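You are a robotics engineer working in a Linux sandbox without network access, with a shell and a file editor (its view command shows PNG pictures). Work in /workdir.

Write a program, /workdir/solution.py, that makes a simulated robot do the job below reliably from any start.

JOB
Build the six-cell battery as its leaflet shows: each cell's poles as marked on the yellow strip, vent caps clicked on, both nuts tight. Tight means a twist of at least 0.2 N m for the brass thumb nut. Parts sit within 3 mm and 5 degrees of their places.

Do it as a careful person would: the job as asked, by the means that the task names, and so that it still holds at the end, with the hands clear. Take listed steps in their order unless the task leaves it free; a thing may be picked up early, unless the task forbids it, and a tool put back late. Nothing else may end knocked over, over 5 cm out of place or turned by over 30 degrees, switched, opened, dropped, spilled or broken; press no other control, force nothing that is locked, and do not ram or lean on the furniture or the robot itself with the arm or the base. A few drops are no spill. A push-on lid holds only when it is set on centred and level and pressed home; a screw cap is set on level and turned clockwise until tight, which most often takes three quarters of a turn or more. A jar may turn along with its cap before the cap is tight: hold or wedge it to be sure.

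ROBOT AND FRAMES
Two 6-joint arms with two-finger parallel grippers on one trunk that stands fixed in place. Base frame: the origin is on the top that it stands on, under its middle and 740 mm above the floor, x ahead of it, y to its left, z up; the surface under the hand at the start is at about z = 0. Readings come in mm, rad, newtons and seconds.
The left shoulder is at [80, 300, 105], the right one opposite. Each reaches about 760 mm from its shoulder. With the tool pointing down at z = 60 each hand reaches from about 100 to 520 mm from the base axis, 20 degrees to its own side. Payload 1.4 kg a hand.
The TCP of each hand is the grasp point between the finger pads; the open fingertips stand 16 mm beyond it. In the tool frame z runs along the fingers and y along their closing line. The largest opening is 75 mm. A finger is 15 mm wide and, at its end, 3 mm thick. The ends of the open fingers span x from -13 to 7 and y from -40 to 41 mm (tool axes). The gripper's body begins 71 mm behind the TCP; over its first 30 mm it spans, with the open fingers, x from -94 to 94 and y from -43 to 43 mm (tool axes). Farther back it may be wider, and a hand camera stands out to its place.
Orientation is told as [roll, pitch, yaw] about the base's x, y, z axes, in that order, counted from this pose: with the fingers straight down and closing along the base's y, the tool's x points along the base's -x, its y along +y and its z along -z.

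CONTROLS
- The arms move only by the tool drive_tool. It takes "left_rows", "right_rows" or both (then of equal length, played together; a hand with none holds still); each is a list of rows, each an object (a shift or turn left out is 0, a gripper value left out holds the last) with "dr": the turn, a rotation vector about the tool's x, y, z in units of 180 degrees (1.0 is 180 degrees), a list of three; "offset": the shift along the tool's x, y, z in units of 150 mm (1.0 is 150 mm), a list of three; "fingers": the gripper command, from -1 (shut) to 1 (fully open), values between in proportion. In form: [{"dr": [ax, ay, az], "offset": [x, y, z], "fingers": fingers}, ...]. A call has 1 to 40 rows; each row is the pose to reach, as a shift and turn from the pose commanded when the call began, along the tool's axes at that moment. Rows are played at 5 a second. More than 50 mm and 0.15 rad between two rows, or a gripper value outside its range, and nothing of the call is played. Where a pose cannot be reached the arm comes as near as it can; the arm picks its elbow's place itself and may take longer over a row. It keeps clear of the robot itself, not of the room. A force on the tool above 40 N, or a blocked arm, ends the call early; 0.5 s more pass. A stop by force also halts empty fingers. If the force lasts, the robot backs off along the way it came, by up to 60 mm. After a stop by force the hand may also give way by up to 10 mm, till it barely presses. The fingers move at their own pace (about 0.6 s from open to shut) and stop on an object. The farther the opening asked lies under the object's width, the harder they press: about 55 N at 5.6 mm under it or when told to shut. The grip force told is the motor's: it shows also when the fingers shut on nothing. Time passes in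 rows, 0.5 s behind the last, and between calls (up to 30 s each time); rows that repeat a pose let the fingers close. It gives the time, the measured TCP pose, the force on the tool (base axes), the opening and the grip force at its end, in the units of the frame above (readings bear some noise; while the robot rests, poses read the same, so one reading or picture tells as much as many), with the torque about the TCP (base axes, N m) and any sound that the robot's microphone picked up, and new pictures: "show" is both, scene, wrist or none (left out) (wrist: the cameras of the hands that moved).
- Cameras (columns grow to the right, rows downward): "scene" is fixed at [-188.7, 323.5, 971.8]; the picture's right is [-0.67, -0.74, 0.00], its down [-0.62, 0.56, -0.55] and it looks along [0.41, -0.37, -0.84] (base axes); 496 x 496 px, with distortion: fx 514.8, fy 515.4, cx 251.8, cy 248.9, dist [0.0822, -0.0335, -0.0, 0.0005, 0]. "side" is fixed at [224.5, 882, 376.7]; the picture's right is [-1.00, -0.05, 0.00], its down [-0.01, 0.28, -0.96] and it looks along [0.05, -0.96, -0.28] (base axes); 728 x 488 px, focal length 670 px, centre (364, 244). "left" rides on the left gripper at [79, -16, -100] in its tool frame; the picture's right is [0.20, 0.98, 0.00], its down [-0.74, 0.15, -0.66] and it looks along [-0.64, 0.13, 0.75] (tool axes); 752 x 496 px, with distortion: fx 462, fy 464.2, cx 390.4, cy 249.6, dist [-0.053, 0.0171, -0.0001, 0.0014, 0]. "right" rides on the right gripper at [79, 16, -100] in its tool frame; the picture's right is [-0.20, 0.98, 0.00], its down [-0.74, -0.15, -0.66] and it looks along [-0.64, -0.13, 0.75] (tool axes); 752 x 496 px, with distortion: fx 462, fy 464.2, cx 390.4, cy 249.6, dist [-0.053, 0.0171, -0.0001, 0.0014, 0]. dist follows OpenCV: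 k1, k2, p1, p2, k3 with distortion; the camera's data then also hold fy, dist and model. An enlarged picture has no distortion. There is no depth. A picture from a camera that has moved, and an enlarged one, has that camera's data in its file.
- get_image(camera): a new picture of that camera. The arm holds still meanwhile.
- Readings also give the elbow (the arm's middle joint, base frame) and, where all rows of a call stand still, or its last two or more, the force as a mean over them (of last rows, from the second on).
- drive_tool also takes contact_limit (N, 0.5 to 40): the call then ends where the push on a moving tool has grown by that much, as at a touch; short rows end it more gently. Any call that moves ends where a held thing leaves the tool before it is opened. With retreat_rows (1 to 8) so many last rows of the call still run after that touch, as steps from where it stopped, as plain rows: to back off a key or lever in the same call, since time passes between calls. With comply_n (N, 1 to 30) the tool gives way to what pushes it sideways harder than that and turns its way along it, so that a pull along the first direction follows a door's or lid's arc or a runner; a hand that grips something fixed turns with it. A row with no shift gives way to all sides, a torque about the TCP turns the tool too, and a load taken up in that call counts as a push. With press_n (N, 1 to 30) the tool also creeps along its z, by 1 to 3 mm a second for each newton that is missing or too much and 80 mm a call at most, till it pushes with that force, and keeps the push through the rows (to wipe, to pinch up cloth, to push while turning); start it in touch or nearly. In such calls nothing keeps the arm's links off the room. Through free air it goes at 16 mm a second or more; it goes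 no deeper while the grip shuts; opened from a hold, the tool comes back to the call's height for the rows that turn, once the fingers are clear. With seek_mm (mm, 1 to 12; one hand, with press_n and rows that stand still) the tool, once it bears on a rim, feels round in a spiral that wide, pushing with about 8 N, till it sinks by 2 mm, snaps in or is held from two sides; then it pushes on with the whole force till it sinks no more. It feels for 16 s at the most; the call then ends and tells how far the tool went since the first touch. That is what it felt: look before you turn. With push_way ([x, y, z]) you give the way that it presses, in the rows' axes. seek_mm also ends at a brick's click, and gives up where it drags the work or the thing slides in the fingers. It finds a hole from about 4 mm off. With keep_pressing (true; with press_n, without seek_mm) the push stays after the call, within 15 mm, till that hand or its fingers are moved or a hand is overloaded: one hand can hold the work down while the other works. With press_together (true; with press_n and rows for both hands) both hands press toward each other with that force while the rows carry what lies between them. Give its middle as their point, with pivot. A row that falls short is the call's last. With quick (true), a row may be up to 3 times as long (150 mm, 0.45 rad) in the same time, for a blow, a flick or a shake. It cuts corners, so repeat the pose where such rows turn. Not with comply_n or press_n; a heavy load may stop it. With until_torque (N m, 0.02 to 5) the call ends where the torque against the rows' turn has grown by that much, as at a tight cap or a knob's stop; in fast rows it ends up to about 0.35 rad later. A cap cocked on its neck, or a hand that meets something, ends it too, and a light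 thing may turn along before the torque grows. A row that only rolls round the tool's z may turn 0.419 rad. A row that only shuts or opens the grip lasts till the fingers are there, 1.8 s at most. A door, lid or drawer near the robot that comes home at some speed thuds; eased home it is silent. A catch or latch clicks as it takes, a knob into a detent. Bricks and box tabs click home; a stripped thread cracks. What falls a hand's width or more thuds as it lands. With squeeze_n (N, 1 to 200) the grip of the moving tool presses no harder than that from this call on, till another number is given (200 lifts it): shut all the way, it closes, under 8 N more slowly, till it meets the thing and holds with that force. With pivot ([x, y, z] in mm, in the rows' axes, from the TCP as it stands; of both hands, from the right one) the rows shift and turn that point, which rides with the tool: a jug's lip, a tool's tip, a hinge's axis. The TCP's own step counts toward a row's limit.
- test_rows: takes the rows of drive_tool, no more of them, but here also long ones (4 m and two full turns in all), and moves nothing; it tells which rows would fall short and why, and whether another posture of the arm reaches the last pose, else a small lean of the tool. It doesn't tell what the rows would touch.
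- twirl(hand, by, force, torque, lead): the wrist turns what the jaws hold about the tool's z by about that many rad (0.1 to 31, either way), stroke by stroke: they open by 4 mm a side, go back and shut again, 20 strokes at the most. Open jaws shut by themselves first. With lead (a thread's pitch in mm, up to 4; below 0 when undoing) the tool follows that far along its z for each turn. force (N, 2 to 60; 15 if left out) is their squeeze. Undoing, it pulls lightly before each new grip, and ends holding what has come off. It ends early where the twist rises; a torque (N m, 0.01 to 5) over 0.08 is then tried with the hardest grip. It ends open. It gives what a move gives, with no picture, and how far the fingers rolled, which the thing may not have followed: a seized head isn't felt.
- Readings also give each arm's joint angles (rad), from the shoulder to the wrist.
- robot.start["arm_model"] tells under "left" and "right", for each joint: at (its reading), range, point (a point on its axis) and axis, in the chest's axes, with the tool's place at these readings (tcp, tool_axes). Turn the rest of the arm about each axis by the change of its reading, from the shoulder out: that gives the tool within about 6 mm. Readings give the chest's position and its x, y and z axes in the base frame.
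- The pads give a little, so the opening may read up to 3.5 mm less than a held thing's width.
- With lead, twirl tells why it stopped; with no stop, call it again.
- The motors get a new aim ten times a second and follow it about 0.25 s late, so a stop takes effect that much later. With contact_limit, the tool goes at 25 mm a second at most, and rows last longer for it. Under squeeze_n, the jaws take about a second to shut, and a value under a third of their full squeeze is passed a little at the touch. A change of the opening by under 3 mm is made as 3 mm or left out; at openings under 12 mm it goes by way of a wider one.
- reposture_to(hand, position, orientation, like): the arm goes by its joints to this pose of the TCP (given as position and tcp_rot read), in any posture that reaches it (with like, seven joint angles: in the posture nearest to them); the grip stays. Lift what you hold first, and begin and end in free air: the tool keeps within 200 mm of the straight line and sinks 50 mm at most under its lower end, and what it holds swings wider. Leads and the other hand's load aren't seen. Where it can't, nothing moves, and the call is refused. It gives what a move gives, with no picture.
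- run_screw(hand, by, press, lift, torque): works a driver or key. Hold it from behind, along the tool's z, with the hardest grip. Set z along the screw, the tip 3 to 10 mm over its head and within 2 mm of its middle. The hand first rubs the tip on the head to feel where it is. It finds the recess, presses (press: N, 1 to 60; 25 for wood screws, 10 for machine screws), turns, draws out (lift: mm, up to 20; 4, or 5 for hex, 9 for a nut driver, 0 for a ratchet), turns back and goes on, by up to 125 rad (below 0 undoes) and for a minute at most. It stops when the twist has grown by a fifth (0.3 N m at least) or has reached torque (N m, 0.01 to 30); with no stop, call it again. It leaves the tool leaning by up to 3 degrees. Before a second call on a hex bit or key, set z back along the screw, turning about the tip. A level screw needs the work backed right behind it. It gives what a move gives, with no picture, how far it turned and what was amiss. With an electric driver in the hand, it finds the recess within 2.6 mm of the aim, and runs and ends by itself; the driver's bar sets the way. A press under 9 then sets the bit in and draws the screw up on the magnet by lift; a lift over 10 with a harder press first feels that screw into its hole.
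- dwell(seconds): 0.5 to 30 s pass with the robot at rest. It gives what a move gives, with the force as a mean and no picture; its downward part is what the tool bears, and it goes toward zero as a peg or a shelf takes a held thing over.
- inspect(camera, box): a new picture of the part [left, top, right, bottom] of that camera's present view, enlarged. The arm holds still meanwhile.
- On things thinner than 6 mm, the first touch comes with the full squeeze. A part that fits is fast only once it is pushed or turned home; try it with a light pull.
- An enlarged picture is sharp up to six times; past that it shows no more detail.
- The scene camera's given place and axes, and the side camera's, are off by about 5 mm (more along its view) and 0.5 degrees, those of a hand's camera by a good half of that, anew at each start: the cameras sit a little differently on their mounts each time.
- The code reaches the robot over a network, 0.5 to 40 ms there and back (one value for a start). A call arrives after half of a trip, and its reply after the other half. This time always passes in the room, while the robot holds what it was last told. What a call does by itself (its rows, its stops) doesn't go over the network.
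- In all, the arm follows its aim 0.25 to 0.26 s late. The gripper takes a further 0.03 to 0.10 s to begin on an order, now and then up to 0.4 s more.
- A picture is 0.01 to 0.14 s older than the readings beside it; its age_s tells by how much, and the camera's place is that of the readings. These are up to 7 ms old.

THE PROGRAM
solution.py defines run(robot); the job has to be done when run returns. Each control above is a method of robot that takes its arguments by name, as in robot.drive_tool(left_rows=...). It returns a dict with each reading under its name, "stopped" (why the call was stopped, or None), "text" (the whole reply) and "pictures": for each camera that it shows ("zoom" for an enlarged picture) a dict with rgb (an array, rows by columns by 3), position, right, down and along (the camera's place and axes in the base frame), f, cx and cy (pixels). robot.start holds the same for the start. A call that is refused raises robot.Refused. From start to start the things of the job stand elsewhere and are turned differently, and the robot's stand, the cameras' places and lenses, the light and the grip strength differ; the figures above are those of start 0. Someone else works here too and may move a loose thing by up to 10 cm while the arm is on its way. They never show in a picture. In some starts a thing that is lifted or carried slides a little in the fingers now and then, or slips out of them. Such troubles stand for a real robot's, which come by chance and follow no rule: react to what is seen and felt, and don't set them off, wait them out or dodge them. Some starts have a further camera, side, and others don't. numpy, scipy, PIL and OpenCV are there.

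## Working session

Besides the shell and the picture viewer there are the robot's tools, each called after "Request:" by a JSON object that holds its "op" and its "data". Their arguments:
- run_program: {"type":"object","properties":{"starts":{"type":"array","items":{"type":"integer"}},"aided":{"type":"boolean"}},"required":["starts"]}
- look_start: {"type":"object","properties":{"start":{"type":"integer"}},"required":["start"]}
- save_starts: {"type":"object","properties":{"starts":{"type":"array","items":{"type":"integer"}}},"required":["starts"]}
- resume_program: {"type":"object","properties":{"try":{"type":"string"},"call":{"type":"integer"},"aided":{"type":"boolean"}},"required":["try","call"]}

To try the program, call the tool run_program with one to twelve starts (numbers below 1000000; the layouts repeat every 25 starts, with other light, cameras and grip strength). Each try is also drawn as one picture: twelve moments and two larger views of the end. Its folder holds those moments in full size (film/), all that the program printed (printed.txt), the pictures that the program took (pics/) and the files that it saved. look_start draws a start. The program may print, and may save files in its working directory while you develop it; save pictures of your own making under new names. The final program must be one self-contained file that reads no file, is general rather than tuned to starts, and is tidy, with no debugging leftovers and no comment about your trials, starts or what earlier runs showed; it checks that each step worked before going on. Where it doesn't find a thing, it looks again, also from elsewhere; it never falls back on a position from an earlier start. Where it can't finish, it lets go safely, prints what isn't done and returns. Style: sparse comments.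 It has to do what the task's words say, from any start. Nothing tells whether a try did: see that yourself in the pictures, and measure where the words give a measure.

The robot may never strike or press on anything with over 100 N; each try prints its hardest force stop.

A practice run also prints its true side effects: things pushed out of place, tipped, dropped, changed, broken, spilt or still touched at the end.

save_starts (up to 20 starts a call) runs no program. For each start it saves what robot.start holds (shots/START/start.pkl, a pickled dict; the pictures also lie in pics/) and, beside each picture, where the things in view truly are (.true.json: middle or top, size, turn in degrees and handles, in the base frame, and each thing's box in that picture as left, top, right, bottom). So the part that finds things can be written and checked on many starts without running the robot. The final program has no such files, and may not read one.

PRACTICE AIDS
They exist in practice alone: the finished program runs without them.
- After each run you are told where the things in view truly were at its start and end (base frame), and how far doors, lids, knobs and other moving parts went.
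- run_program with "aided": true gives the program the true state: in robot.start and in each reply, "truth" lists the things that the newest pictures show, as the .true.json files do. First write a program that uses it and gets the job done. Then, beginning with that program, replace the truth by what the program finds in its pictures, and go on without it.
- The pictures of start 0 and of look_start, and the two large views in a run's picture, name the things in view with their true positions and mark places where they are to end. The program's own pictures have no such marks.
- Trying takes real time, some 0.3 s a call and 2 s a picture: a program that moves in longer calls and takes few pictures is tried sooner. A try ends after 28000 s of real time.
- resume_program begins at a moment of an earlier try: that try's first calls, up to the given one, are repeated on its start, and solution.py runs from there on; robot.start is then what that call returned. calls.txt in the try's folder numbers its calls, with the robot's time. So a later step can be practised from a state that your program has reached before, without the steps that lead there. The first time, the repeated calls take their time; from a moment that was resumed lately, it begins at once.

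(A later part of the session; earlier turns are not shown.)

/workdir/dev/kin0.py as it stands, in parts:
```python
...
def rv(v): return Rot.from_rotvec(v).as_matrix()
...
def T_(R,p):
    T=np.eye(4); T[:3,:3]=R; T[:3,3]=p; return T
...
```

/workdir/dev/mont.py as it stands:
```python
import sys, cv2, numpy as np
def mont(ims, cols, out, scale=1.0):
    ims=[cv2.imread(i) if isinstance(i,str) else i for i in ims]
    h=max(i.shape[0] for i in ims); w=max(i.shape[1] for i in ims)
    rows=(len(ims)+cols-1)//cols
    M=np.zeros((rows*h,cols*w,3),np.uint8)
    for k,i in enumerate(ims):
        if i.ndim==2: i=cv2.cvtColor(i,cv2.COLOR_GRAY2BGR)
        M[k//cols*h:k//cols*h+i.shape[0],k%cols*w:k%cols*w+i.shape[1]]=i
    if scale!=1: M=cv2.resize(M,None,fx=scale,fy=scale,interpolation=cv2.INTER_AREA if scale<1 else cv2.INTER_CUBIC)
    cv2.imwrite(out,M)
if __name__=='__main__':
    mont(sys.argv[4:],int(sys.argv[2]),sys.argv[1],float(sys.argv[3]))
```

View /workdir/dev/m1.png

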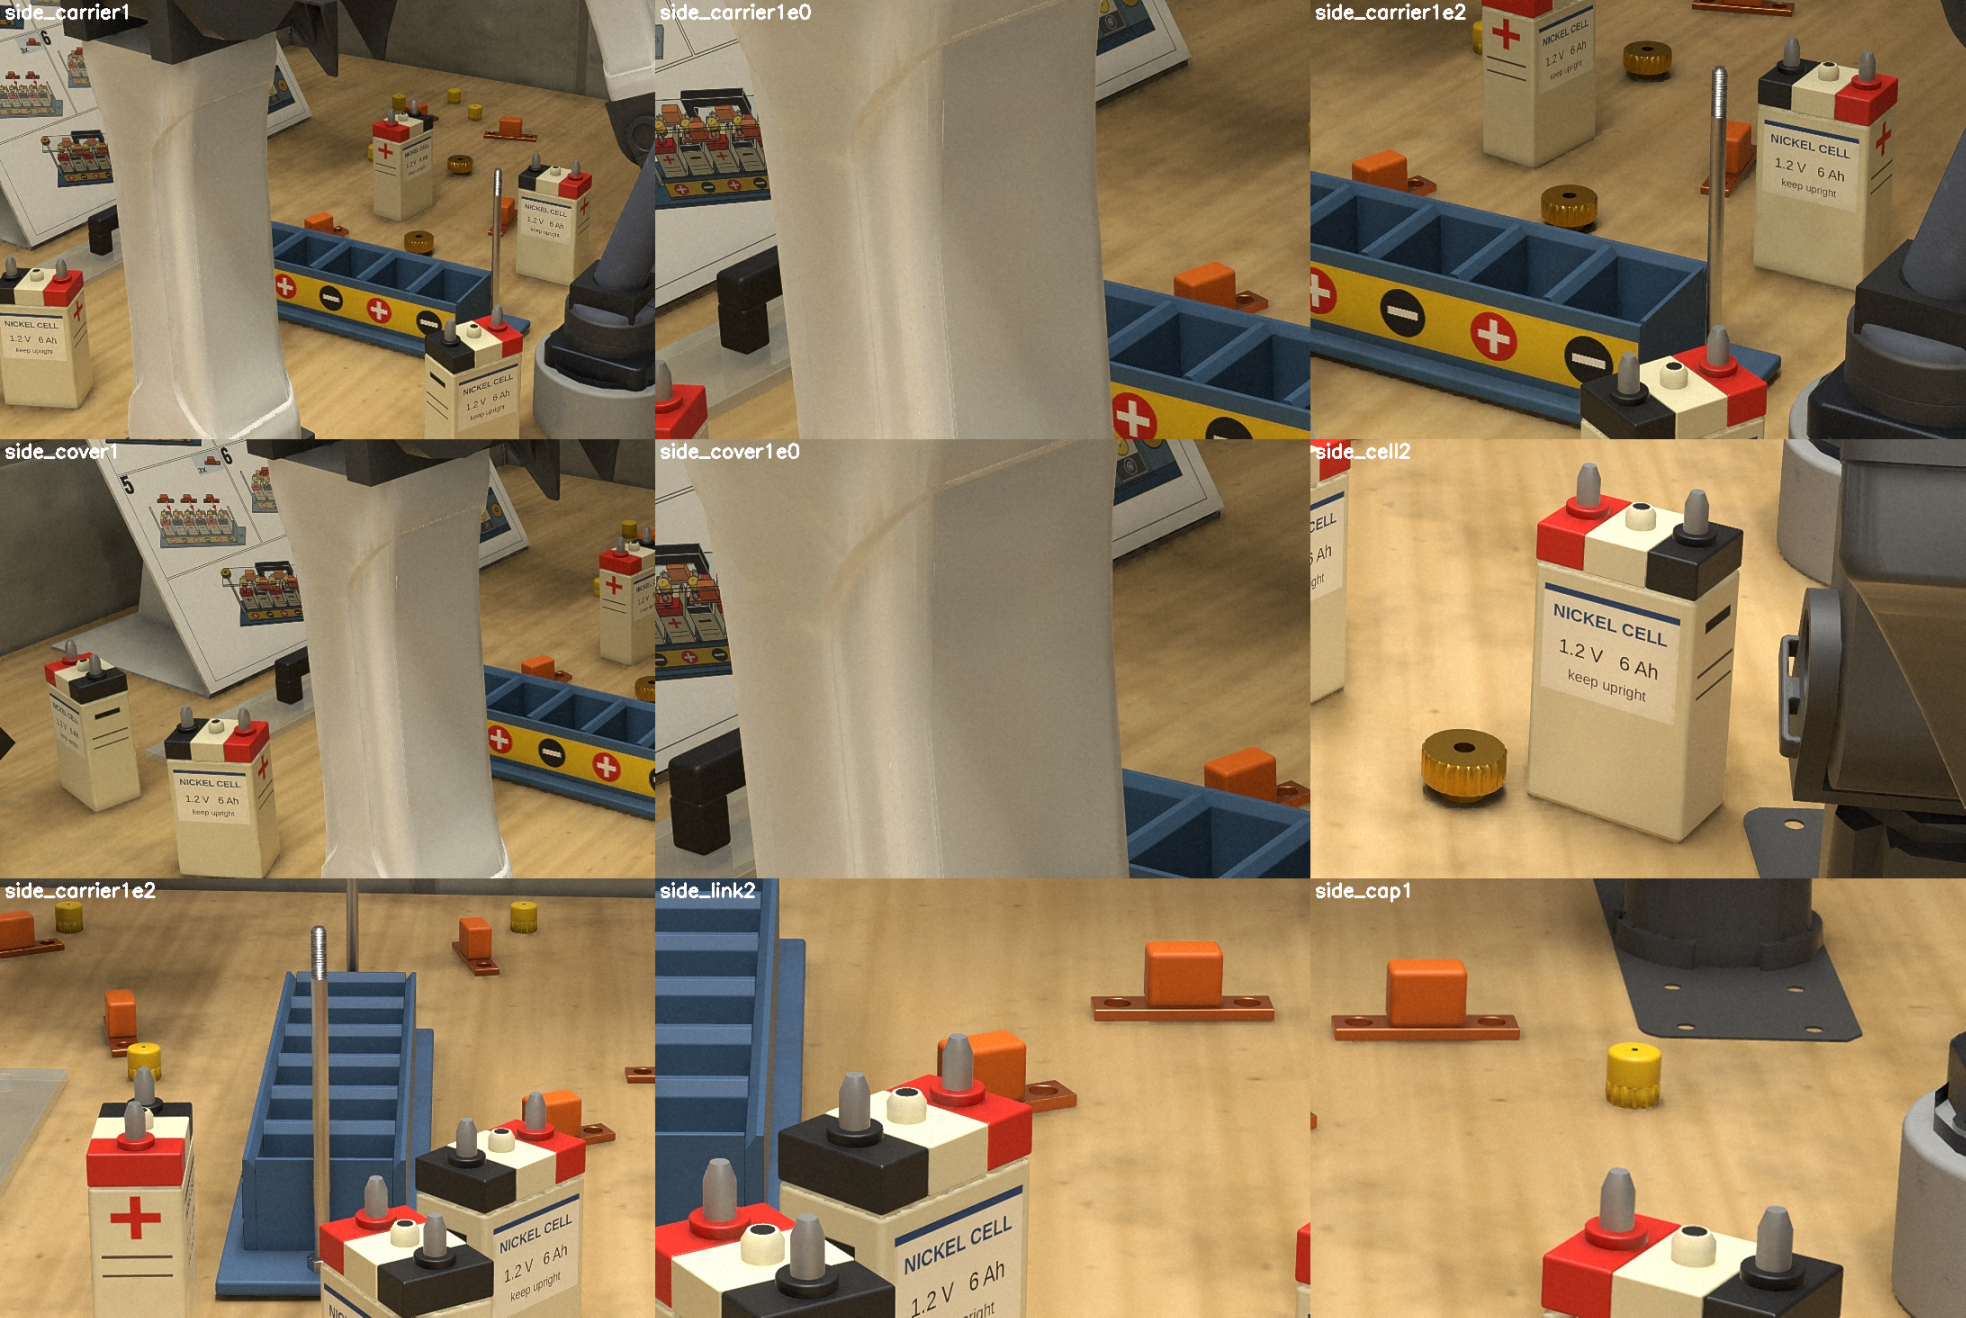

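```bash
cd /workdir; mkdir -p src; cat > dev/v0.py <<'E'
import numpy as np, cv2, pickle, sys
sys.path.insert(0,'/workdir/dev')
from kin0 import *
from scipy.optimize import least_squares
class Cam:
    def __init__(s,p):
        s.rgb=p['rgb']; U,_,V=np.linalg.svd(np.c_[p['right'],p['down'],p['along']]); s.T=T_(U@V,p['position'])
        s.f=np.array([p['f'],p.get('fy',p['f'])]); s.c=np.array([p['cx'],p['cy']])-.5; s.d=np.array(p.get('dist',np.zeros(5)))
        s.img=cv2.GaussianBlur(np.sqrt(s.rgb.astype(np.float32)+4),(0,0),.7)
    def px(s,Y):
        x=Y[:,:2]/np.maximum(Y[:,2:],1); r=np.minimum((x*x).sum(1)[:,None],2); k1,k2,p1,p2,_=s.d; xy=x[:,:1]*x[:,1:]
        x=x*(1+k1*r+k2*r*r)+np.c_[2*p1*xy+p2*(r+2*x[:,:1]**2),p1*(r+2*x[:,1:]**2)+2*p2*xy]
        return x*s.f+s.c
class Shape:
    def __init__(s): s.E=[]; s.B=[]; s.C=[]
    def line(s,a,b,n1,n2,rho=0,n=10,side=0):
        a=np.array(a,float);b=np.array(b,float); t=(np.arange(n)+.5)/n; D=(b-a)/np.linalg.norm(b-a)
        s.E.append(np.c_[a+t[:,None]*(b-a),np.tile(np.r_[D,n1,n2,rho,side],(n,1))])
    def box(s,lo,hi,rho=0,n=10,skip=''):
        lo=np.array(lo,float)+rho;hi=np.array(hi,float)-rho; s.B.append((lo+max(0,.4-rho),hi-max(0,.4-rho))); I=np.eye(3)
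        for k in range(3):
            i,j=(k+1)%3,(k+2)%3
            for si in(0,1):
                for sj in(0,1):
                    a=lo.copy(); a[i]=(lo,hi)[si][i]; a[j]=(lo,hi)[sj][j]; b=a.copy(); b[k]=hi[k]
                    if 'b' in skip and k!=2 and a[2]==lo[2]: continue
                    if 't' in skip and k!=2 and a[2]==hi[2]: continue
                    s.line(a,b,I[i]*(2*si-1),I[j]*(2*sj-1),rho,n[k] if np.ndim(n) else n)
    def ring(s,c,r,ax=2,up=1,rho=0,flat=False,n=20):
        t=np.arange(n)*2*np.pi/n; I=np.eye(3); rad=np.cos(t)[:,None]*I[(ax+1)%3]+np.sin(t)[:,None]*I[(ax+2)%3]; z=np.tile(I[ax]*up,(n,1))
        s.E.append(np.c_[np.array(c)+rad*(r-rho)-z*rho,np.cross(I[ax],rad),z,z if flat else rad,np.full(n,rho),np.zeros(n)])
    def cyl(s,x,y,z0,z1,r,rho=0,top=1,bot=0,n=5):
        s.C.append((x,y,z0+.3,z1-.3-rho,r-.4))
        for sd in(-1,1): s.line([x,y,z0],[x,y,z1-rho],[0,0,0],[0,0,0],r,n,sd)
        if top: s.ring([x,y,z1],r,rho=rho)
        if bot: s.ring([x,y,z0],r,up=-1)
    def pts(s,o):
        E=np.vstack(s.E); P,D,n1,n2,rho,side=E[:,:3],E[:,3:6],E[:,6:9],E[:,9:12],E[:,12:13],E[:,13:]
        v=P-o; m=np.cross(D,v); m/=np.linalg.norm(m,axis=1)[:,None]
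        f1=(n1*v).sum(1)<0; f2=(n2*v).sum(1)<0; nn=n1+n2
        sg=np.where(side!=0,side,np.sign((m*nn).sum(1))[:,None]+.0)
        X=P+rho*np.where((f1&f2)[:,None],nn*.707,m*sg)
        ok=(f1|f2|(side[:,0]!=0))&~(f1&f2&(rho[:,0]>.6))
        return X,D,ok
    def hit(s,o,d):
        t=np.full(len(d),np.inf)
        with np.errstate(all='ignore'):
            for lo,hi in s.B:
                a=(lo-o)/d;b=(hi-o)/d; tn=np.minimum(a,b).max(1); tf=np.maximum(a,b).min(1); t=np.where((tn<tf)&(tn>0),np.minimum(t,tn),t)
            for x,y,z0,z1,r in s.C:
                e=o[:2]-[x,y]; A=(d[:,:2]**2).sum(1); B=d[:,:2]@e; q=np.sqrt(B*B-A*(e@e-r*r)); a=(z0-o[2])/d[:,2]; b=(z1-o[2])/d[:,2]
                tn=np.maximum((-B-q)/A,np.minimum(a,b)); tf=np.minimum((-B+q)/A,np.maximum(a,b)); t=np.where((tn<tf)&(tn>0),np.minimum(t,tn),t)
        return t
def tf(T,X): return X@T[:3,:3].T+T[:3,3]
def inv(T): return T_(T[:3,:3].T,-T[:3,:3].T@T[:3,3])
def dT(x): return T_(rv(np.array(x[3:])/100),x[:3])
def view(sh,cam,A):
    o=inv(A)[:3,3]; X,D,ok=sh.pts(o); ok&=sh.hit(o,X-o)>1
    u=cam.px(tf(A,X)); t=cam.px(tf(A,X+.1*D))-u; n=np.c_[-t[:,1],t[:,0]]/np.linalg.norm(t,axis=1)[:,None]
    h,w=cam.rgb.shape[:2]; ok&=(u[:,0]>3)&(u[:,0]<w-3)&(u[:,1]>3)&(u[:,1]<h-3)&(tf(A,X)[:,2]>10)
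    if getattr(cam,'mask',None) is not None: ok&=cam.mask[np.clip(u[:,1].astype(int),0,h-1),np.clip(u[:,0].astype(int),0,w-1)]==0
    return u,n,ok
def search(cam,u,n,R):
    t=np.arange(-R-1,R+1.01,.5); t2=np.c_[-n[:,1],n[:,0]]; S=0
    for k in(-1.5,0,1.5):
        g=(u[:,None]+k*t2[:,None]+t[None,:,None]*n[:,None]).astype(np.float32); S=S+cv2.remap(cam.img,g[...,0],g[...,1],cv2.INTER_LINEAR,borderMode=cv2.BORDER_REPLICATE)/3
    G=np.linalg.norm(S[:,2:]-S[:,:-2],axis=2); t=t[1:-1]
    pk=(G[:,1:-1]>=G[:,2:])&(G[:,1:-1]>G[:,:-2]); k=(pk*np.minimum(G[:,1:-1],1.5)*np.exp(-.5*(t[1:-1]/(R*.6))**2)).argmax(1)+1; i=np.arange(len(u))
    a,b,c=G[i,k-1],G[i,k],G[i,k+1]; return t[k]+.5*np.clip(.5*(a-c)/(a-2*b+c-1e-9),-1,1), b*pk[i,k-1]
def bundle(make,par,free,views,Rs=(12,8,5,3,2,2),prior=3):
    """views: [cam, A(obj->cam)]"""
    for R in Rs:
        sh=make(**par); obs=[]
        for cam,A in views:
            u,n,ok=view(sh,cam,A); off,g=search(cam,u,n,R); ok&=g>.15; obs.append((ok,u+off[:,None]*n,n,np.minimum(g,.8)))
        fr=free if R<=8 else []
        def res(x):
            p=dict(par); p.update({k:par[k]+x[i] for i,k in enumerate(fr)}); sh=make(**p); r=[x[:len(fr)]/prior]
            for j,((cam,A),(ok,tg,n,w)) in enumerate(zip(views,obs)):
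                y=x[len(fr)+6*j:][:6]; B=A@dT(y); X,_,_=sh.pts(inv(B)[:3,3]); r+=[(((cam.px(tf(B,X[ok]))-tg[ok])*n[ok]).sum(1))*w[ok],y/np.r_[[20]*3,[1 if getattr(cam,'fixed',0) else 5]*3]]
            return np.concatenate(r)
        x=least_squares(res,np.zeros(len(fr)+6*len(views)),loss='cauchy',f_scale=R/5,max_nfev=8,diff_step=None).x
        for i,k in enumerate(fr): par[k]+=x[i]
        for j,v in enumerate(views): v[1]=v[1]@dT(x[len(fr)+6*j:][:6])
    return par
def draw(sh,cam,A,sc=1,crop=False):
    u,n,ok=view(sh,cam,A); im=cv2.resize(cam.rgb[:,:,::-1],None,fx=sc,fy=sc,interpolation=cv2.INTER_CUBIC)
    for p in u[ok]: cv2.circle(im,tuple(np.round(((p+.5)*sc-.5)*16).astype(int)),14,(0,255,0),-1,cv2.LINE_AA,4)
    if crop:
        a=np.maximum((u[ok].min(0)-10)*sc,0).astype(int); b=((u[ok].max(0)+10)*sc).astype(int); im=im[a[1]:b[1],a[0]:b[0]]
    return im
def ld(f):
    c=Cam(pickle.load(open('/workdir/runs/'+f+'.pkl','rb'))); c.fixed='side' in f or 'scene' in f; return c
def obj(x,y,yaw): return T_(rv([0,0,np.radians(yaw)]),[x,y,0])
def align(sh,cam,A,R=40):
    u,n,ok=view(sh,cam,A); u=u[ok];n=n[ok]; t=np.arange(-1.5*R-1,1.5*R+1.01); g=(u[:,None]+t[None,:,None]*n[:,None]).astype(np.float32)
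    gx=cv2.Sobel(cam.img,-1,1,0)/8; gy=cv2.Sobel(cam.img,-1,0,1)/8; best=(0,0,0); h,w=cam.rgb.shape[:2]
    for dx in range(-R,R+1,2):
        for dy in range(-R,R+1,2):
            x=np.clip(u[:,0]+dx,0,w-1).astype(int); y=np.clip(u[:,1]+dy,0,h-1).astype(int)
            sc=np.minimum(np.linalg.norm(gx[y,x]*n[:,:1]+gy[y,x]*n[:,1:],axis=1),.6).sum()
            if sc>best[0]: best=(sc,dx,dy)
    return T_(rv([-best[2]/cam.f[1],best[1]/cam.f[0],0]),[0,0,0])@A
E
cat > dev/dims1.py <<'E'
from v0 import *
from mont import mont
def cell(hb=76,hl=88,ys=9,py=17,rc=6,hc=91,rp=3,hp=100,rt=1.7,rn=4.4,hn=94,rh=2.7,wx=16,wy=26,ht=105):
    s=Shape(); s.box([-wx,-wy,0],[wx,wy,hb],1.5,[8,12,14],'t'); s.box([-wx,-wy,hb],[wx,wy,hl],.5,[8,15,3])
    for sg in(-1,1):
        s.line([-wx,sg*ys,hl],[wx,sg*ys,hl],[0,0,1],[0,0,1],n=8)
        for sx in(-1,1): s.line([sx*wx,sg*ys,hb],[sx*wx,sg*ys,hl],[sx,0,0],[sx,0,0],n=4)
        s.cyl(0,sg*py,hl,hc,rc,n=1,bot=1); s.cyl(0,sg*py,hc,hp,rp,top=0,bot=1); s.ring([0,sg*py,ht],rt,n=10)
        s.C.append((0,sg*py,hp,ht-.5,rt))
    s.cyl(0,0,hl,hn-2,rn,top=0,bot=1,n=2); s.ring([0,0,hn],rh,flat=True)
    return s
V=[]
for f,p in [('006_start0/side_cell2',(129,196,57)),('006_start0/side_link2',(242,135,-40)),('006_start0/side_cell1',(367,122,-175)),('006_start17/side_carrier1e2',(125,-177,-89)),('006_start0/scene_cell2',(129,196,57)),('005_start6/side_cell',(156,31,86)),('006_start19/side_cell1',(123,101,-13)),('006_start19/scene_cell1',(123,101,-13))]:
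    c=ld(f); A=align(cell(),c,inv(c.T)@obj(*p),50); V.append([c,A])
import inspect
par={k:v.default for k,v in inspect.signature(cell).parameters.items()}
par=bundle(cell,par,[k for k in par if k not in('wy','hp')],V)
print({k:round(v,2) for k,v in par.items()})
mont([draw(cell(**par),c,A,1.5,True)[:600,:480] for c,A in V],4,'/workdir/dev/m1.png')
E
cd dev; time python3 dims1.py
```

```text
{'hb': np.float64(78.54), 'hl': np.float64(90.31), 'ys': np.float64(10.07), 'py': np.float64(17.6), 'rc': np.float64(6.04), 'hc': np.float64(93.44), 'rp': np.float64(3.51), 'hp': 100, 'rt': np.float64(2.01), 'rn': np.float64(4.44), 'hn': np.float64(96.57), 'rh': np.float64(2.52), 'wx': np.float64(16.02), 'wy': 26, 'ht': np.float64(105.56)}
real	0m30.669s
user	0m34.019s
sys	0m0.719s
```

View /workdir/dev/m1.png

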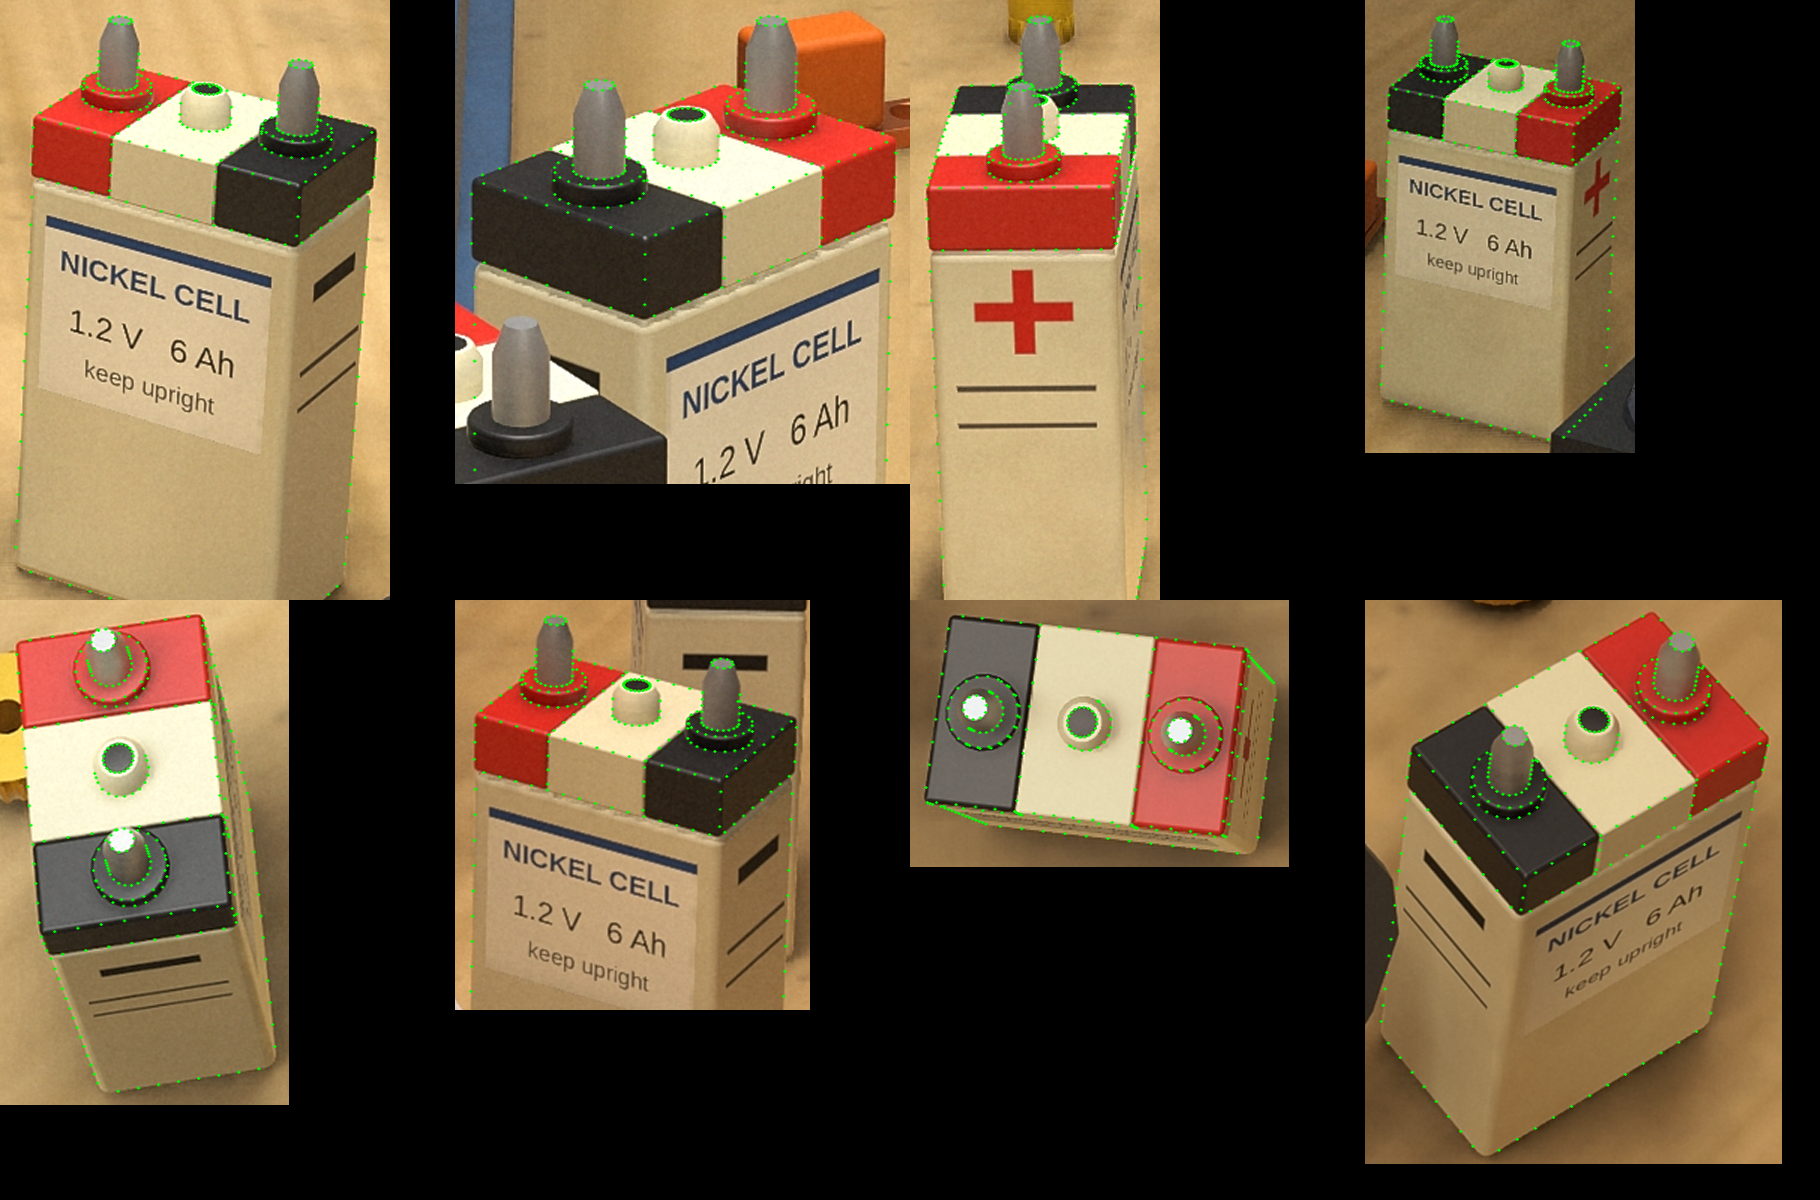

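```bash
cd /workdir/dev; cat > dims2.py <<'E'
from v0 import *
from mont import mont
import inspect
def carrier(hb=5,L=122,W=30,H=40,s0=10,s1=35,sx=119,mr=10,mz=23,p=40,st=140,sr=3,sh=143,bl=156,bw=40,th=123,wi=27,xi=17,hd=38):
    s=Shape(); s.box([-bl,-bw,0],[bl,bw,hb],.5,[40,12,1]); 
    s.B.append((np.array([-L+.4,-W+.4,0]),np.array([L-.4,W-.4,H-4])))
    for sg in(-1,1):
        s.line([-L,sg*W,H],[L,sg*W,H],[0,sg,0],[0,0,1],n=30); s.line([-L,sg*W,hb],[L,sg*W,hb],[0,sg,0],[0,sg,0],n=20)
        s.line([sg*L,-W,H],[sg*L,W,H],[sg,0,0],[0,0,1],n=10); s.line([sg*L,-W,hb],[sg*L,W,hb],[sg,0,0],[sg,0,0],n=10)
        for q in(-1,1): s.line([sg*L,q*W,hb],[sg*L,q*W,H],[sg,0,0],[0,q,0],n=8)
        s.cyl(sg*st,0,10,sh-2,sr,top=0,n=20); s.ring([sg*st,0,sh],2,n=8)
        s.line([sg*sx,-W-.1,s0],[sg*sx,-W-.1,s1],[0,-1,0],[0,-1,0],n=6)
    for z in(s0,s1): s.line([-sx,-W-.1,z],[sx,-W-.1,z],[0,-1,0],[0,-1,0],n=30)
    for k in range(6): s.ring([(k-2.5)*p,-W-.1,mz],mr,ax=1,up=-1,flat=True,n=16)
    return s
V=[]
for f,p in [('006_start17/side_carrier1e2',(250,-32,-177)),('006_start17/scene_carrier1',(250,-32,-177)),('006_start0/side_carrier1',(319,-90,93)),('006_start0/scene_carrier1',(319,-90,93)),('006_start19/side_carrier1',(344,4,-96)),('006_start19/scene_carrier1',(344,4,-96)),('005_start6/scene_car',(358,-267,-91)),('006_start17/scene_carrier1e0',(250,-32,-177))]:
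    c=ld(f); A=align(carrier(),c,inv(c.T)@obj(*p),40); V.append([c,A])
par={k:v.default for k,v in inspect.signature(carrier).parameters.items()}
par=bundle(carrier,par,[k for k in par if k not in('bl','th','wi','xi','hd')],V,Rs=(8,8,6,4,3,2))
print({k:round(float(v),2) for k,v in par.items()})
mont([draw(carrier(**par),c,A,1.3,True)[:640,:640] for c,A in V][:6],3,'/workdir/dev/m1.png')
E
time python3 dims2.py
```

```text
{'hb': 4.75, 'L': 126.29, 'W': 31.41, 'H': 42.52, 's0': 9.48, 's1': 35.72, 'sx': 115.25, 'mr': 10.36, 'mz': 22.62, 'p': 42.03, 'st': 143.1, 'sr': 2.9, 'sh': 139.53, 'bl': 156.0, 'bw': 40.02, 'th': 123.0, 'wi': 27.0, 'xi': 17.0, 'hd': 38.0}
real	0m31.876s
user	0m36.359s
sys	0m0.428s
```

View /workdir/dev/m1.png

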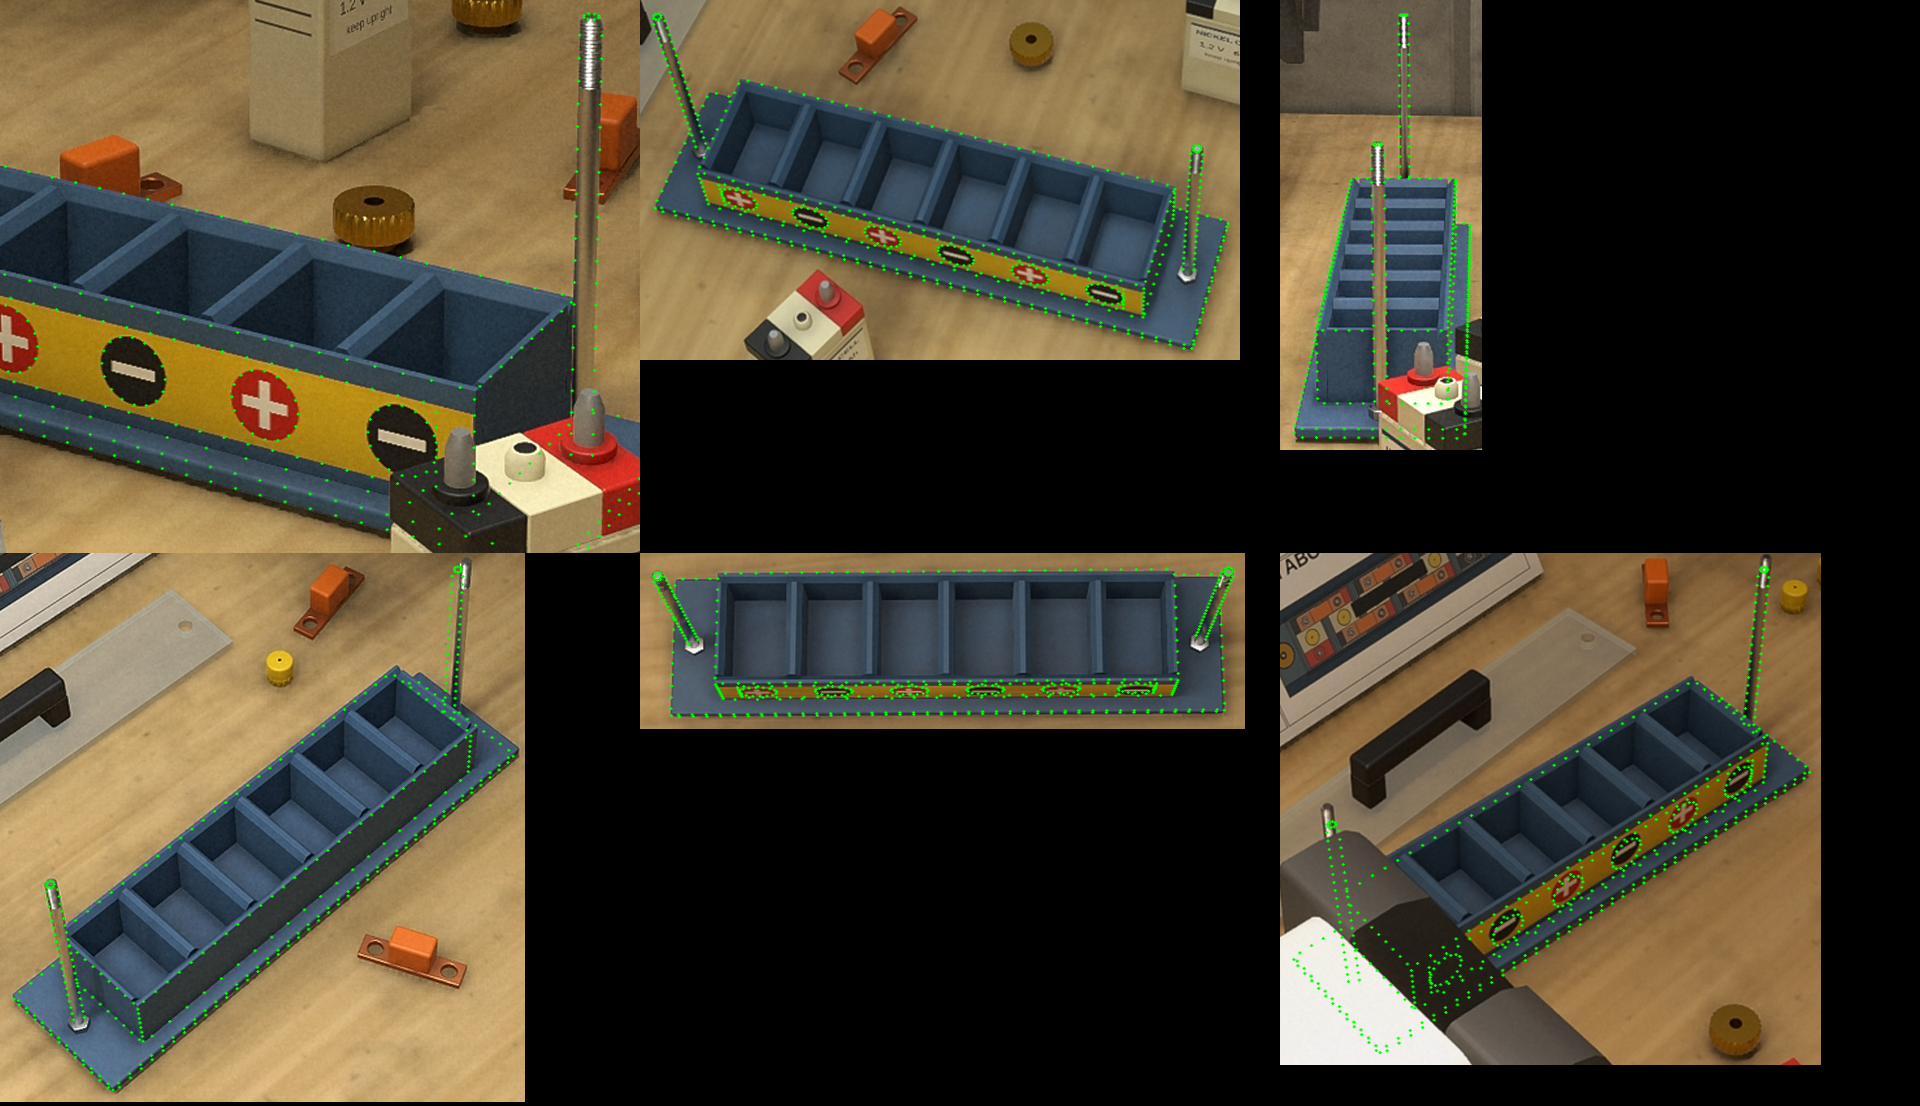

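```bash
cd /workdir/dev; cat > dims2.py <<'E'
from v0 import *
from mont import mont
import inspect
def carrier(hb=6,L=126.5,W=31.5,H=44,s0=11,s1=37,sx=125,mr=10.5,mz=24,p=42,st=144,sr=3,sh=143,bl=156,bw=40,wi=27.5,xi=17.5,hd=38,hr=43,xr=20.5):
    s=Shape(); s.box([-bl,-bw,0],[bl,bw,hb],.5,[40,12,1],'b'); 
    for sg in(-1,1):
        s.B.append((np.array([-L+.4,sg*(W-1)-.6,0]),np.array([L-.4,sg*(W-1)+.6,H-1])))
        s.line([-L,sg*W,H],[L,sg*W,H],[0,sg,0],[0,0,1],n=30); s.line([-L,sg*W,hb],[L,sg*W,hb],[0,sg,0],[0,sg,0],n=20)
        s.line([sg*L,-wi,H],[sg*L,wi,H],[sg,0,0],[0,0,1],n=10); s.line([sg*L,-W,hb],[sg*L,W,hb],[sg,0,0],[sg,0,0],n=10)
        for q in(-1,1): s.line([sg*L,q*W,hb],[sg*L,q*W,H],[sg,0,0],[0,q,0],n=8)
        s.cyl(sg*st,0,10,sh-2,sr,top=0,n=20); s.ring([sg*st,0,sh],2,n=8)
        s.line([sg*sx,-W-.1,s0],[sg*sx,-W-.1,s1],[0,-1,0],[0,-1,0],n=6)
        for k in range(6):
            x=(k-2.5)*p
            s.line([x+sg*xi,-wi+3,hd],[x+sg*xi,wi-3,hd],[-sg,0,0],[0,0,1],n=6)
            s.line([x-xi+3,sg*wi,hd],[x+xi-3,sg*wi,hd],[0,-sg,0],[0,0,1],n=4)
            s.line([x+sg*xi,-wi+3,hb],[x+sg*xi,wi-3,hb],[-sg,0,0],[-sg,0,0],n=6)
            s.line([x-xi+3,sg*wi,hb],[x+xi-3,sg*wi,hb],[0,-sg,0],[0,-sg,0],n=4)
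    for k in range(7): s.B.append((np.array([(k-3)*p-(2.5 if k else 0),-wi,0]),np.array([(k-3)*p+(2.5 if k<6 else 0),wi,hd])))
    for k in range(1,6): s.line([(k-3)*p,-wi+3,hr],[(k-3)*p,wi-3,hr],[0,0,1],[0,0,1],n=6)
    for z in(s0,s1): s.line([-sx,-W-.1,z],[sx,-W-.1,z],[0,-1,0],[0,-1,0],n=30)
    for k in range(6): s.ring([(k-2.5)*p,-W-.1,mz],mr,ax=1,up=-1,flat=True,n=16)
    return s
if __name__=='__main__':
  V=[]
  for f,p in [('006_start17/side_carrier1e2',(250,-32,-177)),('006_start17/scene_carrier1e0',(250,-32,-177)),('006_start0/side_carrier1e2',(319,-90,93)),('006_start0/scene_carrier1e0',(319,-90,93)),('006_start19/side_carrier1e0',(344,4,-96)),('006_start19/scene_carrier1e2',(344,4,-96)),('005_start6/scene_car',(358,-267,-91)),('006_start17/scene_carrier1',(250,-32,-177)),('006_start0/scene_carrier1',(319,-90,93)),('006_start19/side_carrier1',(344,4,-96))]:
    c=ld(f); A=align(carrier(),c,inv(c.T)@obj(*p),50); V.append([c,A])
  par={k:v.default for k,v in inspect.signature(carrier).parameters.items()}
  par=bundle(carrier,par,[k for k in par if k not in('bl','sh')],V,Rs=(9,6,5,4,3,2))
  print({k:round(float(v),2) for k,v in par.items()})
  mont([draw(carrier(**par),c,A,1.3,True)[:640,:640] for c,A in V][:6],3,'/workdir/dev/m1.png')
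E
time python3 dims2.py
```

```text
{'hb': 7.49, 'L': 126.49, 'W': 31.52, 'H': 45.38, 's0': 12.12, 's1': 38.47, 'sx': 126.31, 'mr': 10.39, 'mz': 25.29, 'p': 42.06, 'st': 143.18, 'sr': 2.92, 'sh': 143.0, 'bl': 156.0, 'bw': 40.12, 'wi': 26.65, 'xi': 16.59, 'hd': 41.48, 'hr': 47.84, 'xr': 20.5}
real	0m40.789s
user	0m45.556s
sys	0m0.368s
```

View /workdir/dev/m1.png

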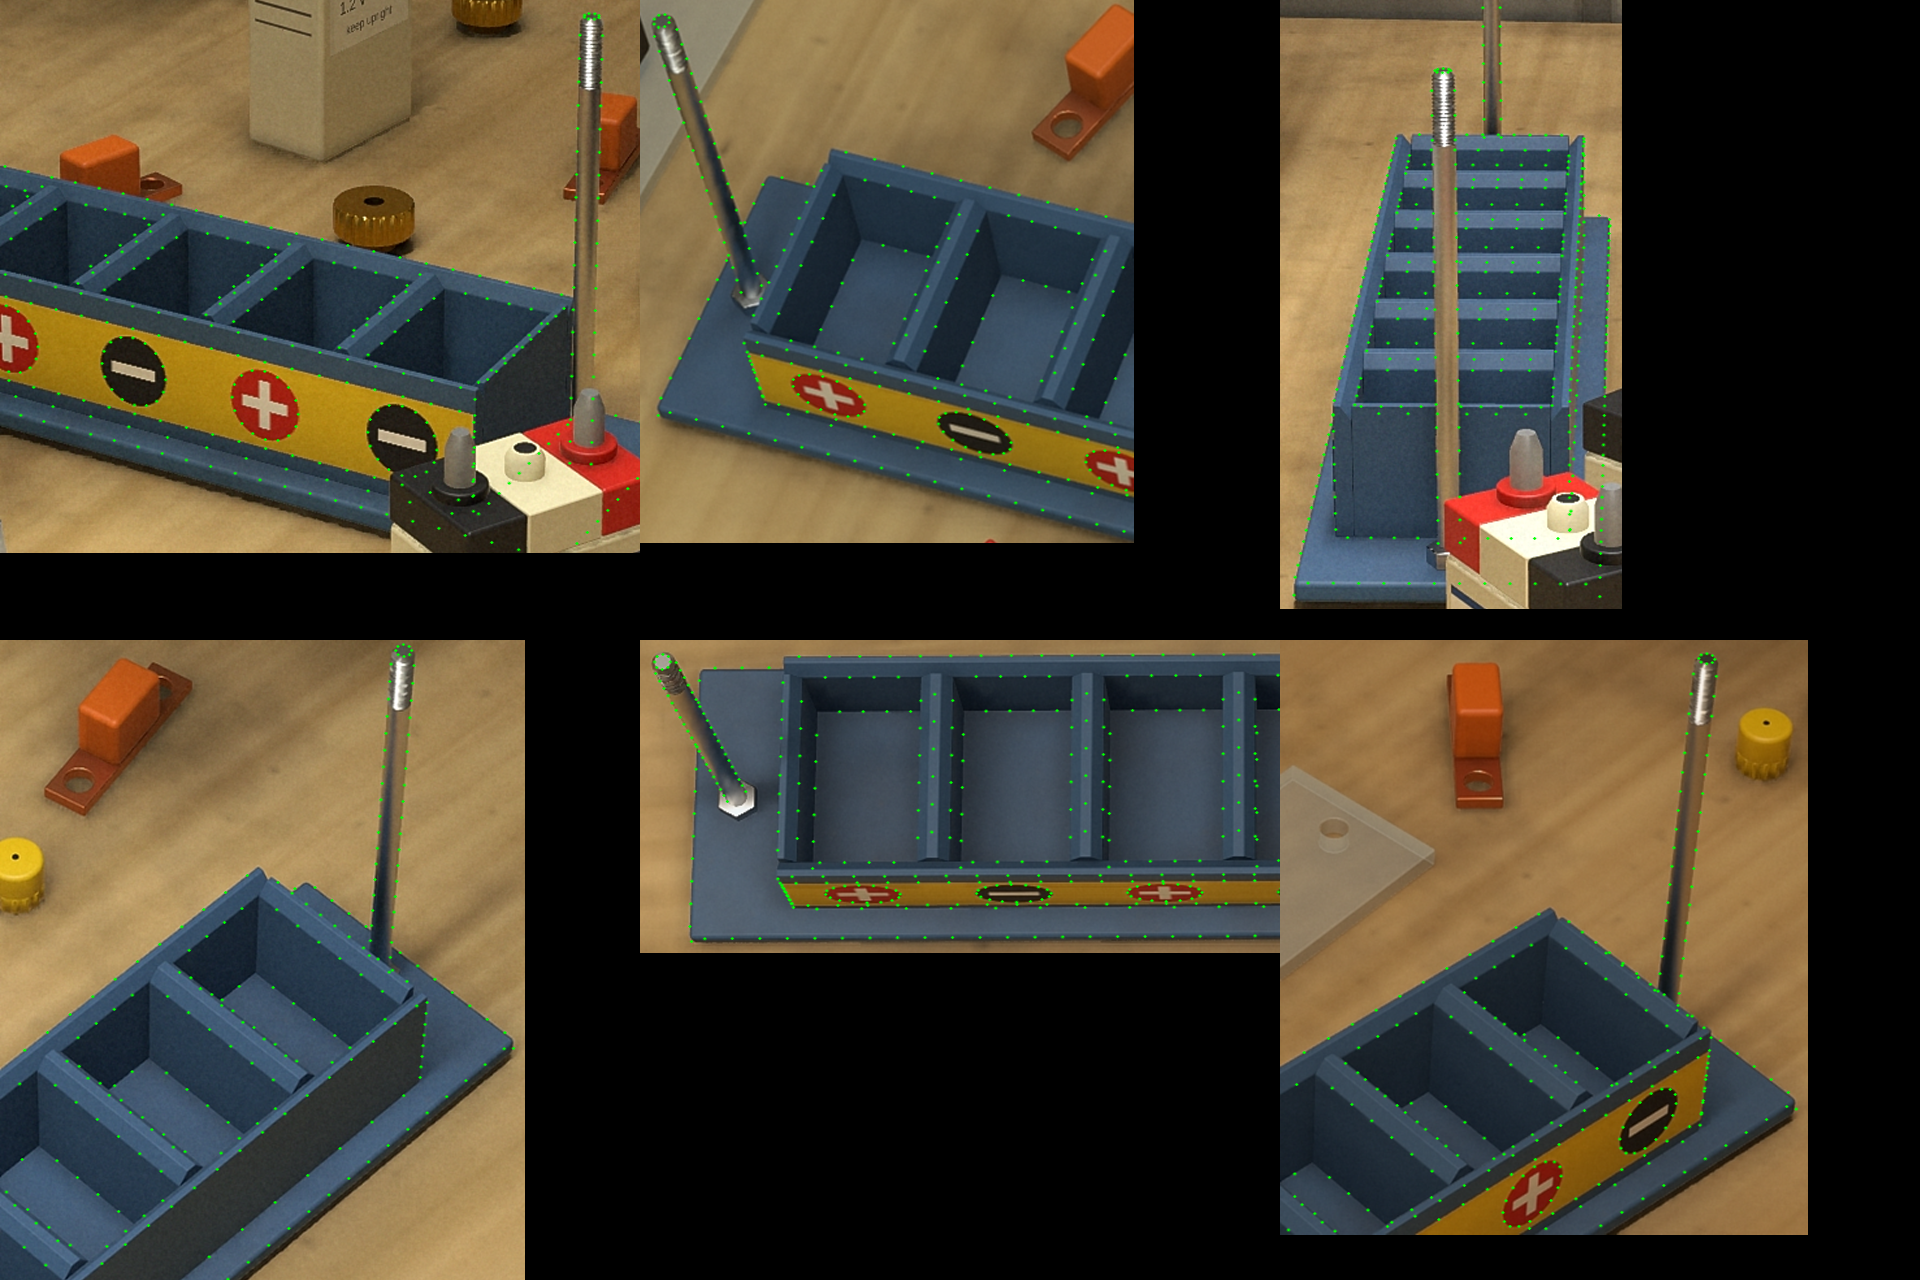

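```bash
cd /workdir/dev; cat > dims3.py <<'E'
from v0 import *
from mont import mont
import inspect
def link(l=29,w=7,t=4,bx=12.5,by=7,h=23,hx=21,hr=4.3,rho=1.5):
    s=Shape(); s.box([-l,-w,0],[l,w,t],0,[16,6,2]); s.box([-bx,-by,t-1.5],[bx,by,h],rho,[8,5,8],'b')
    for sg in(-1,1): s.ring([sg*hx,0,t],hr,flat=True)
    return s
def cap(r=8,h=16,rho=1.2,hr=1,rb=8):
    s=Shape(); s.cyl(0,0,7,h,r,rho,n=8); s.ring([0,0,h],hr,flat=True,n=10); s.ring([0,0,0],rb,up=-1,n=30); return s
def nut(r=13,h=16,z0=5,hr=3.1,rc=8):
    s=Shape(); s.cyl(0,0,z0,h,r,bot=1,n=8); s.ring([0,0,h],hr,flat=True); s.cyl(0,0,0,z0,rc,top=0,bot=1,n=3); return s
def cover(l=156,w=28,t=4,hx=143,hr=4,bl=45,bw=7,z0=26,h=40,px=33,pw=7,pl=45,rho=2):
    s=Shape(); s.box([-l,-w,0],[l,w,t],0,[40,12,1]); s.B=[]
    s.box([-bl,-bw,z0],[bl,bw,h],rho,[25,5,5])
    for sg in(-1,1):
        s.ring([sg*hx,0,t],hr,flat=True); a,b=sorted([sg*px,sg*pl]); s.box([a,-pw,t],[b,pw,z0+1],1,[4,4,8],'t')
    return s
def go(mk,L,fix,Rs,R=50):
    V=[]
    for f,p in L:
        c=ld(f)
        if len(p)==2:
            d=c.T[:3,:3]@np.r_[(np.array(p)-c.c)/c.f,1]; X=c.T[:3,3]+d*(10-c.T[2,3])/d[2]; p=(X[0],X[1],0)
        A=align(mk(),c,inv(c.T)@obj(*p),R); V.append([c,A]); c.fixed=1
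    par={k:v.default for k,v in inspect.signature(mk).parameters.items()}
    par=bundle(mk,par,[k for k in par if k not in fix],V,Rs=Rs)
    print({k:round(float(v),2) for k,v in par.items()})
    return [draw(mk(**par),c,A,2 if mk!=cover else 1,True)[:300,:480] for c,A in V][:4]
I=go(link,[('006_start0/side_link2',(163,-200,-176)),('006_start0/scene_link2',(227,-106,-152)),('006_start0/scene_carrier1e0',(445,-243,-75)),('006_start19/scene_link1',(298,-272,-118)),('006_start19/scene_link2',(150,-154,128)),('006_start19/side_link2',(150,-154,128)),('005_start6/side_link',(474,-534,168))],('l','rho'),(8,6,4,3,2),30)
I+=go(cap,[('006_start0/side_cap1',(103,-143,0)),('006_start0/scene_cap1',(103,-143,0)),('006_start19/scene_cap1',(243,112,0)),('005_start6/side_cell',(217,-251,0)),('006_start19/side_cap1',(243,112,0))],('r',),(6,4,3,2),30)
I+=go(nut,[('006_start0/side_cell2',(171,362)),('006_start17/side_carrier1e2',(287,228)),('006_start17/side_carrier1e2',(374,66)),('005_start6/side_cell',(598,308))],(),(6,4,3,2),12)
I+=go(cover,[('006_start0/scene_cover1',(484,-23,-89)),('006_start19/side_cover1',(453,2,-88)),('006_start17/scene_cover1',(468,-43,90)),('006_start0/scene_cover1e2',(484,-23,-89)),('006_start19/side_cover1e0',(453,2,-88)),('006_start17/scene_cover1e0',(468,-43,90)),('006_start0/side_cover1',(484,-23,-89))],('l','rho'),(8,6,4,3,2),30)
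mont(I,4,'/workdir/dev/m1.png')
E
time python3 dims3.py
```

```text
{'l': 29.0, 'w': 6.96, 't': 3.69, 'bx': 11.89, 'by': 6.88, 'h': 22.92, 'hx': 21.09, 'hr': 4.32, 'rho': 1.5}
{'r': 8.0, 'h': 16.24, 'rho': 1.66, 'hr': 0.91, 'rb': 7.61}
{'r': 12.69, 'h': 15.49, 'z0': 3.88, 'hr': 3.11, 'rc': 9.81}
{'l': 156.0, 'w': 27.96, 't': 0.05, 'hx': 143.12, 'hr': 4.17, 'bl': 49.7, 'bw': 7.54, 'z0': 18.33, 'h': 34.17, 'px': 36.34, 'pw': 7.37, 'pl': 49.73, 'rho': 2.0}
real	0m27.653s
user	0m35.810s
sys	0m0.440s
```

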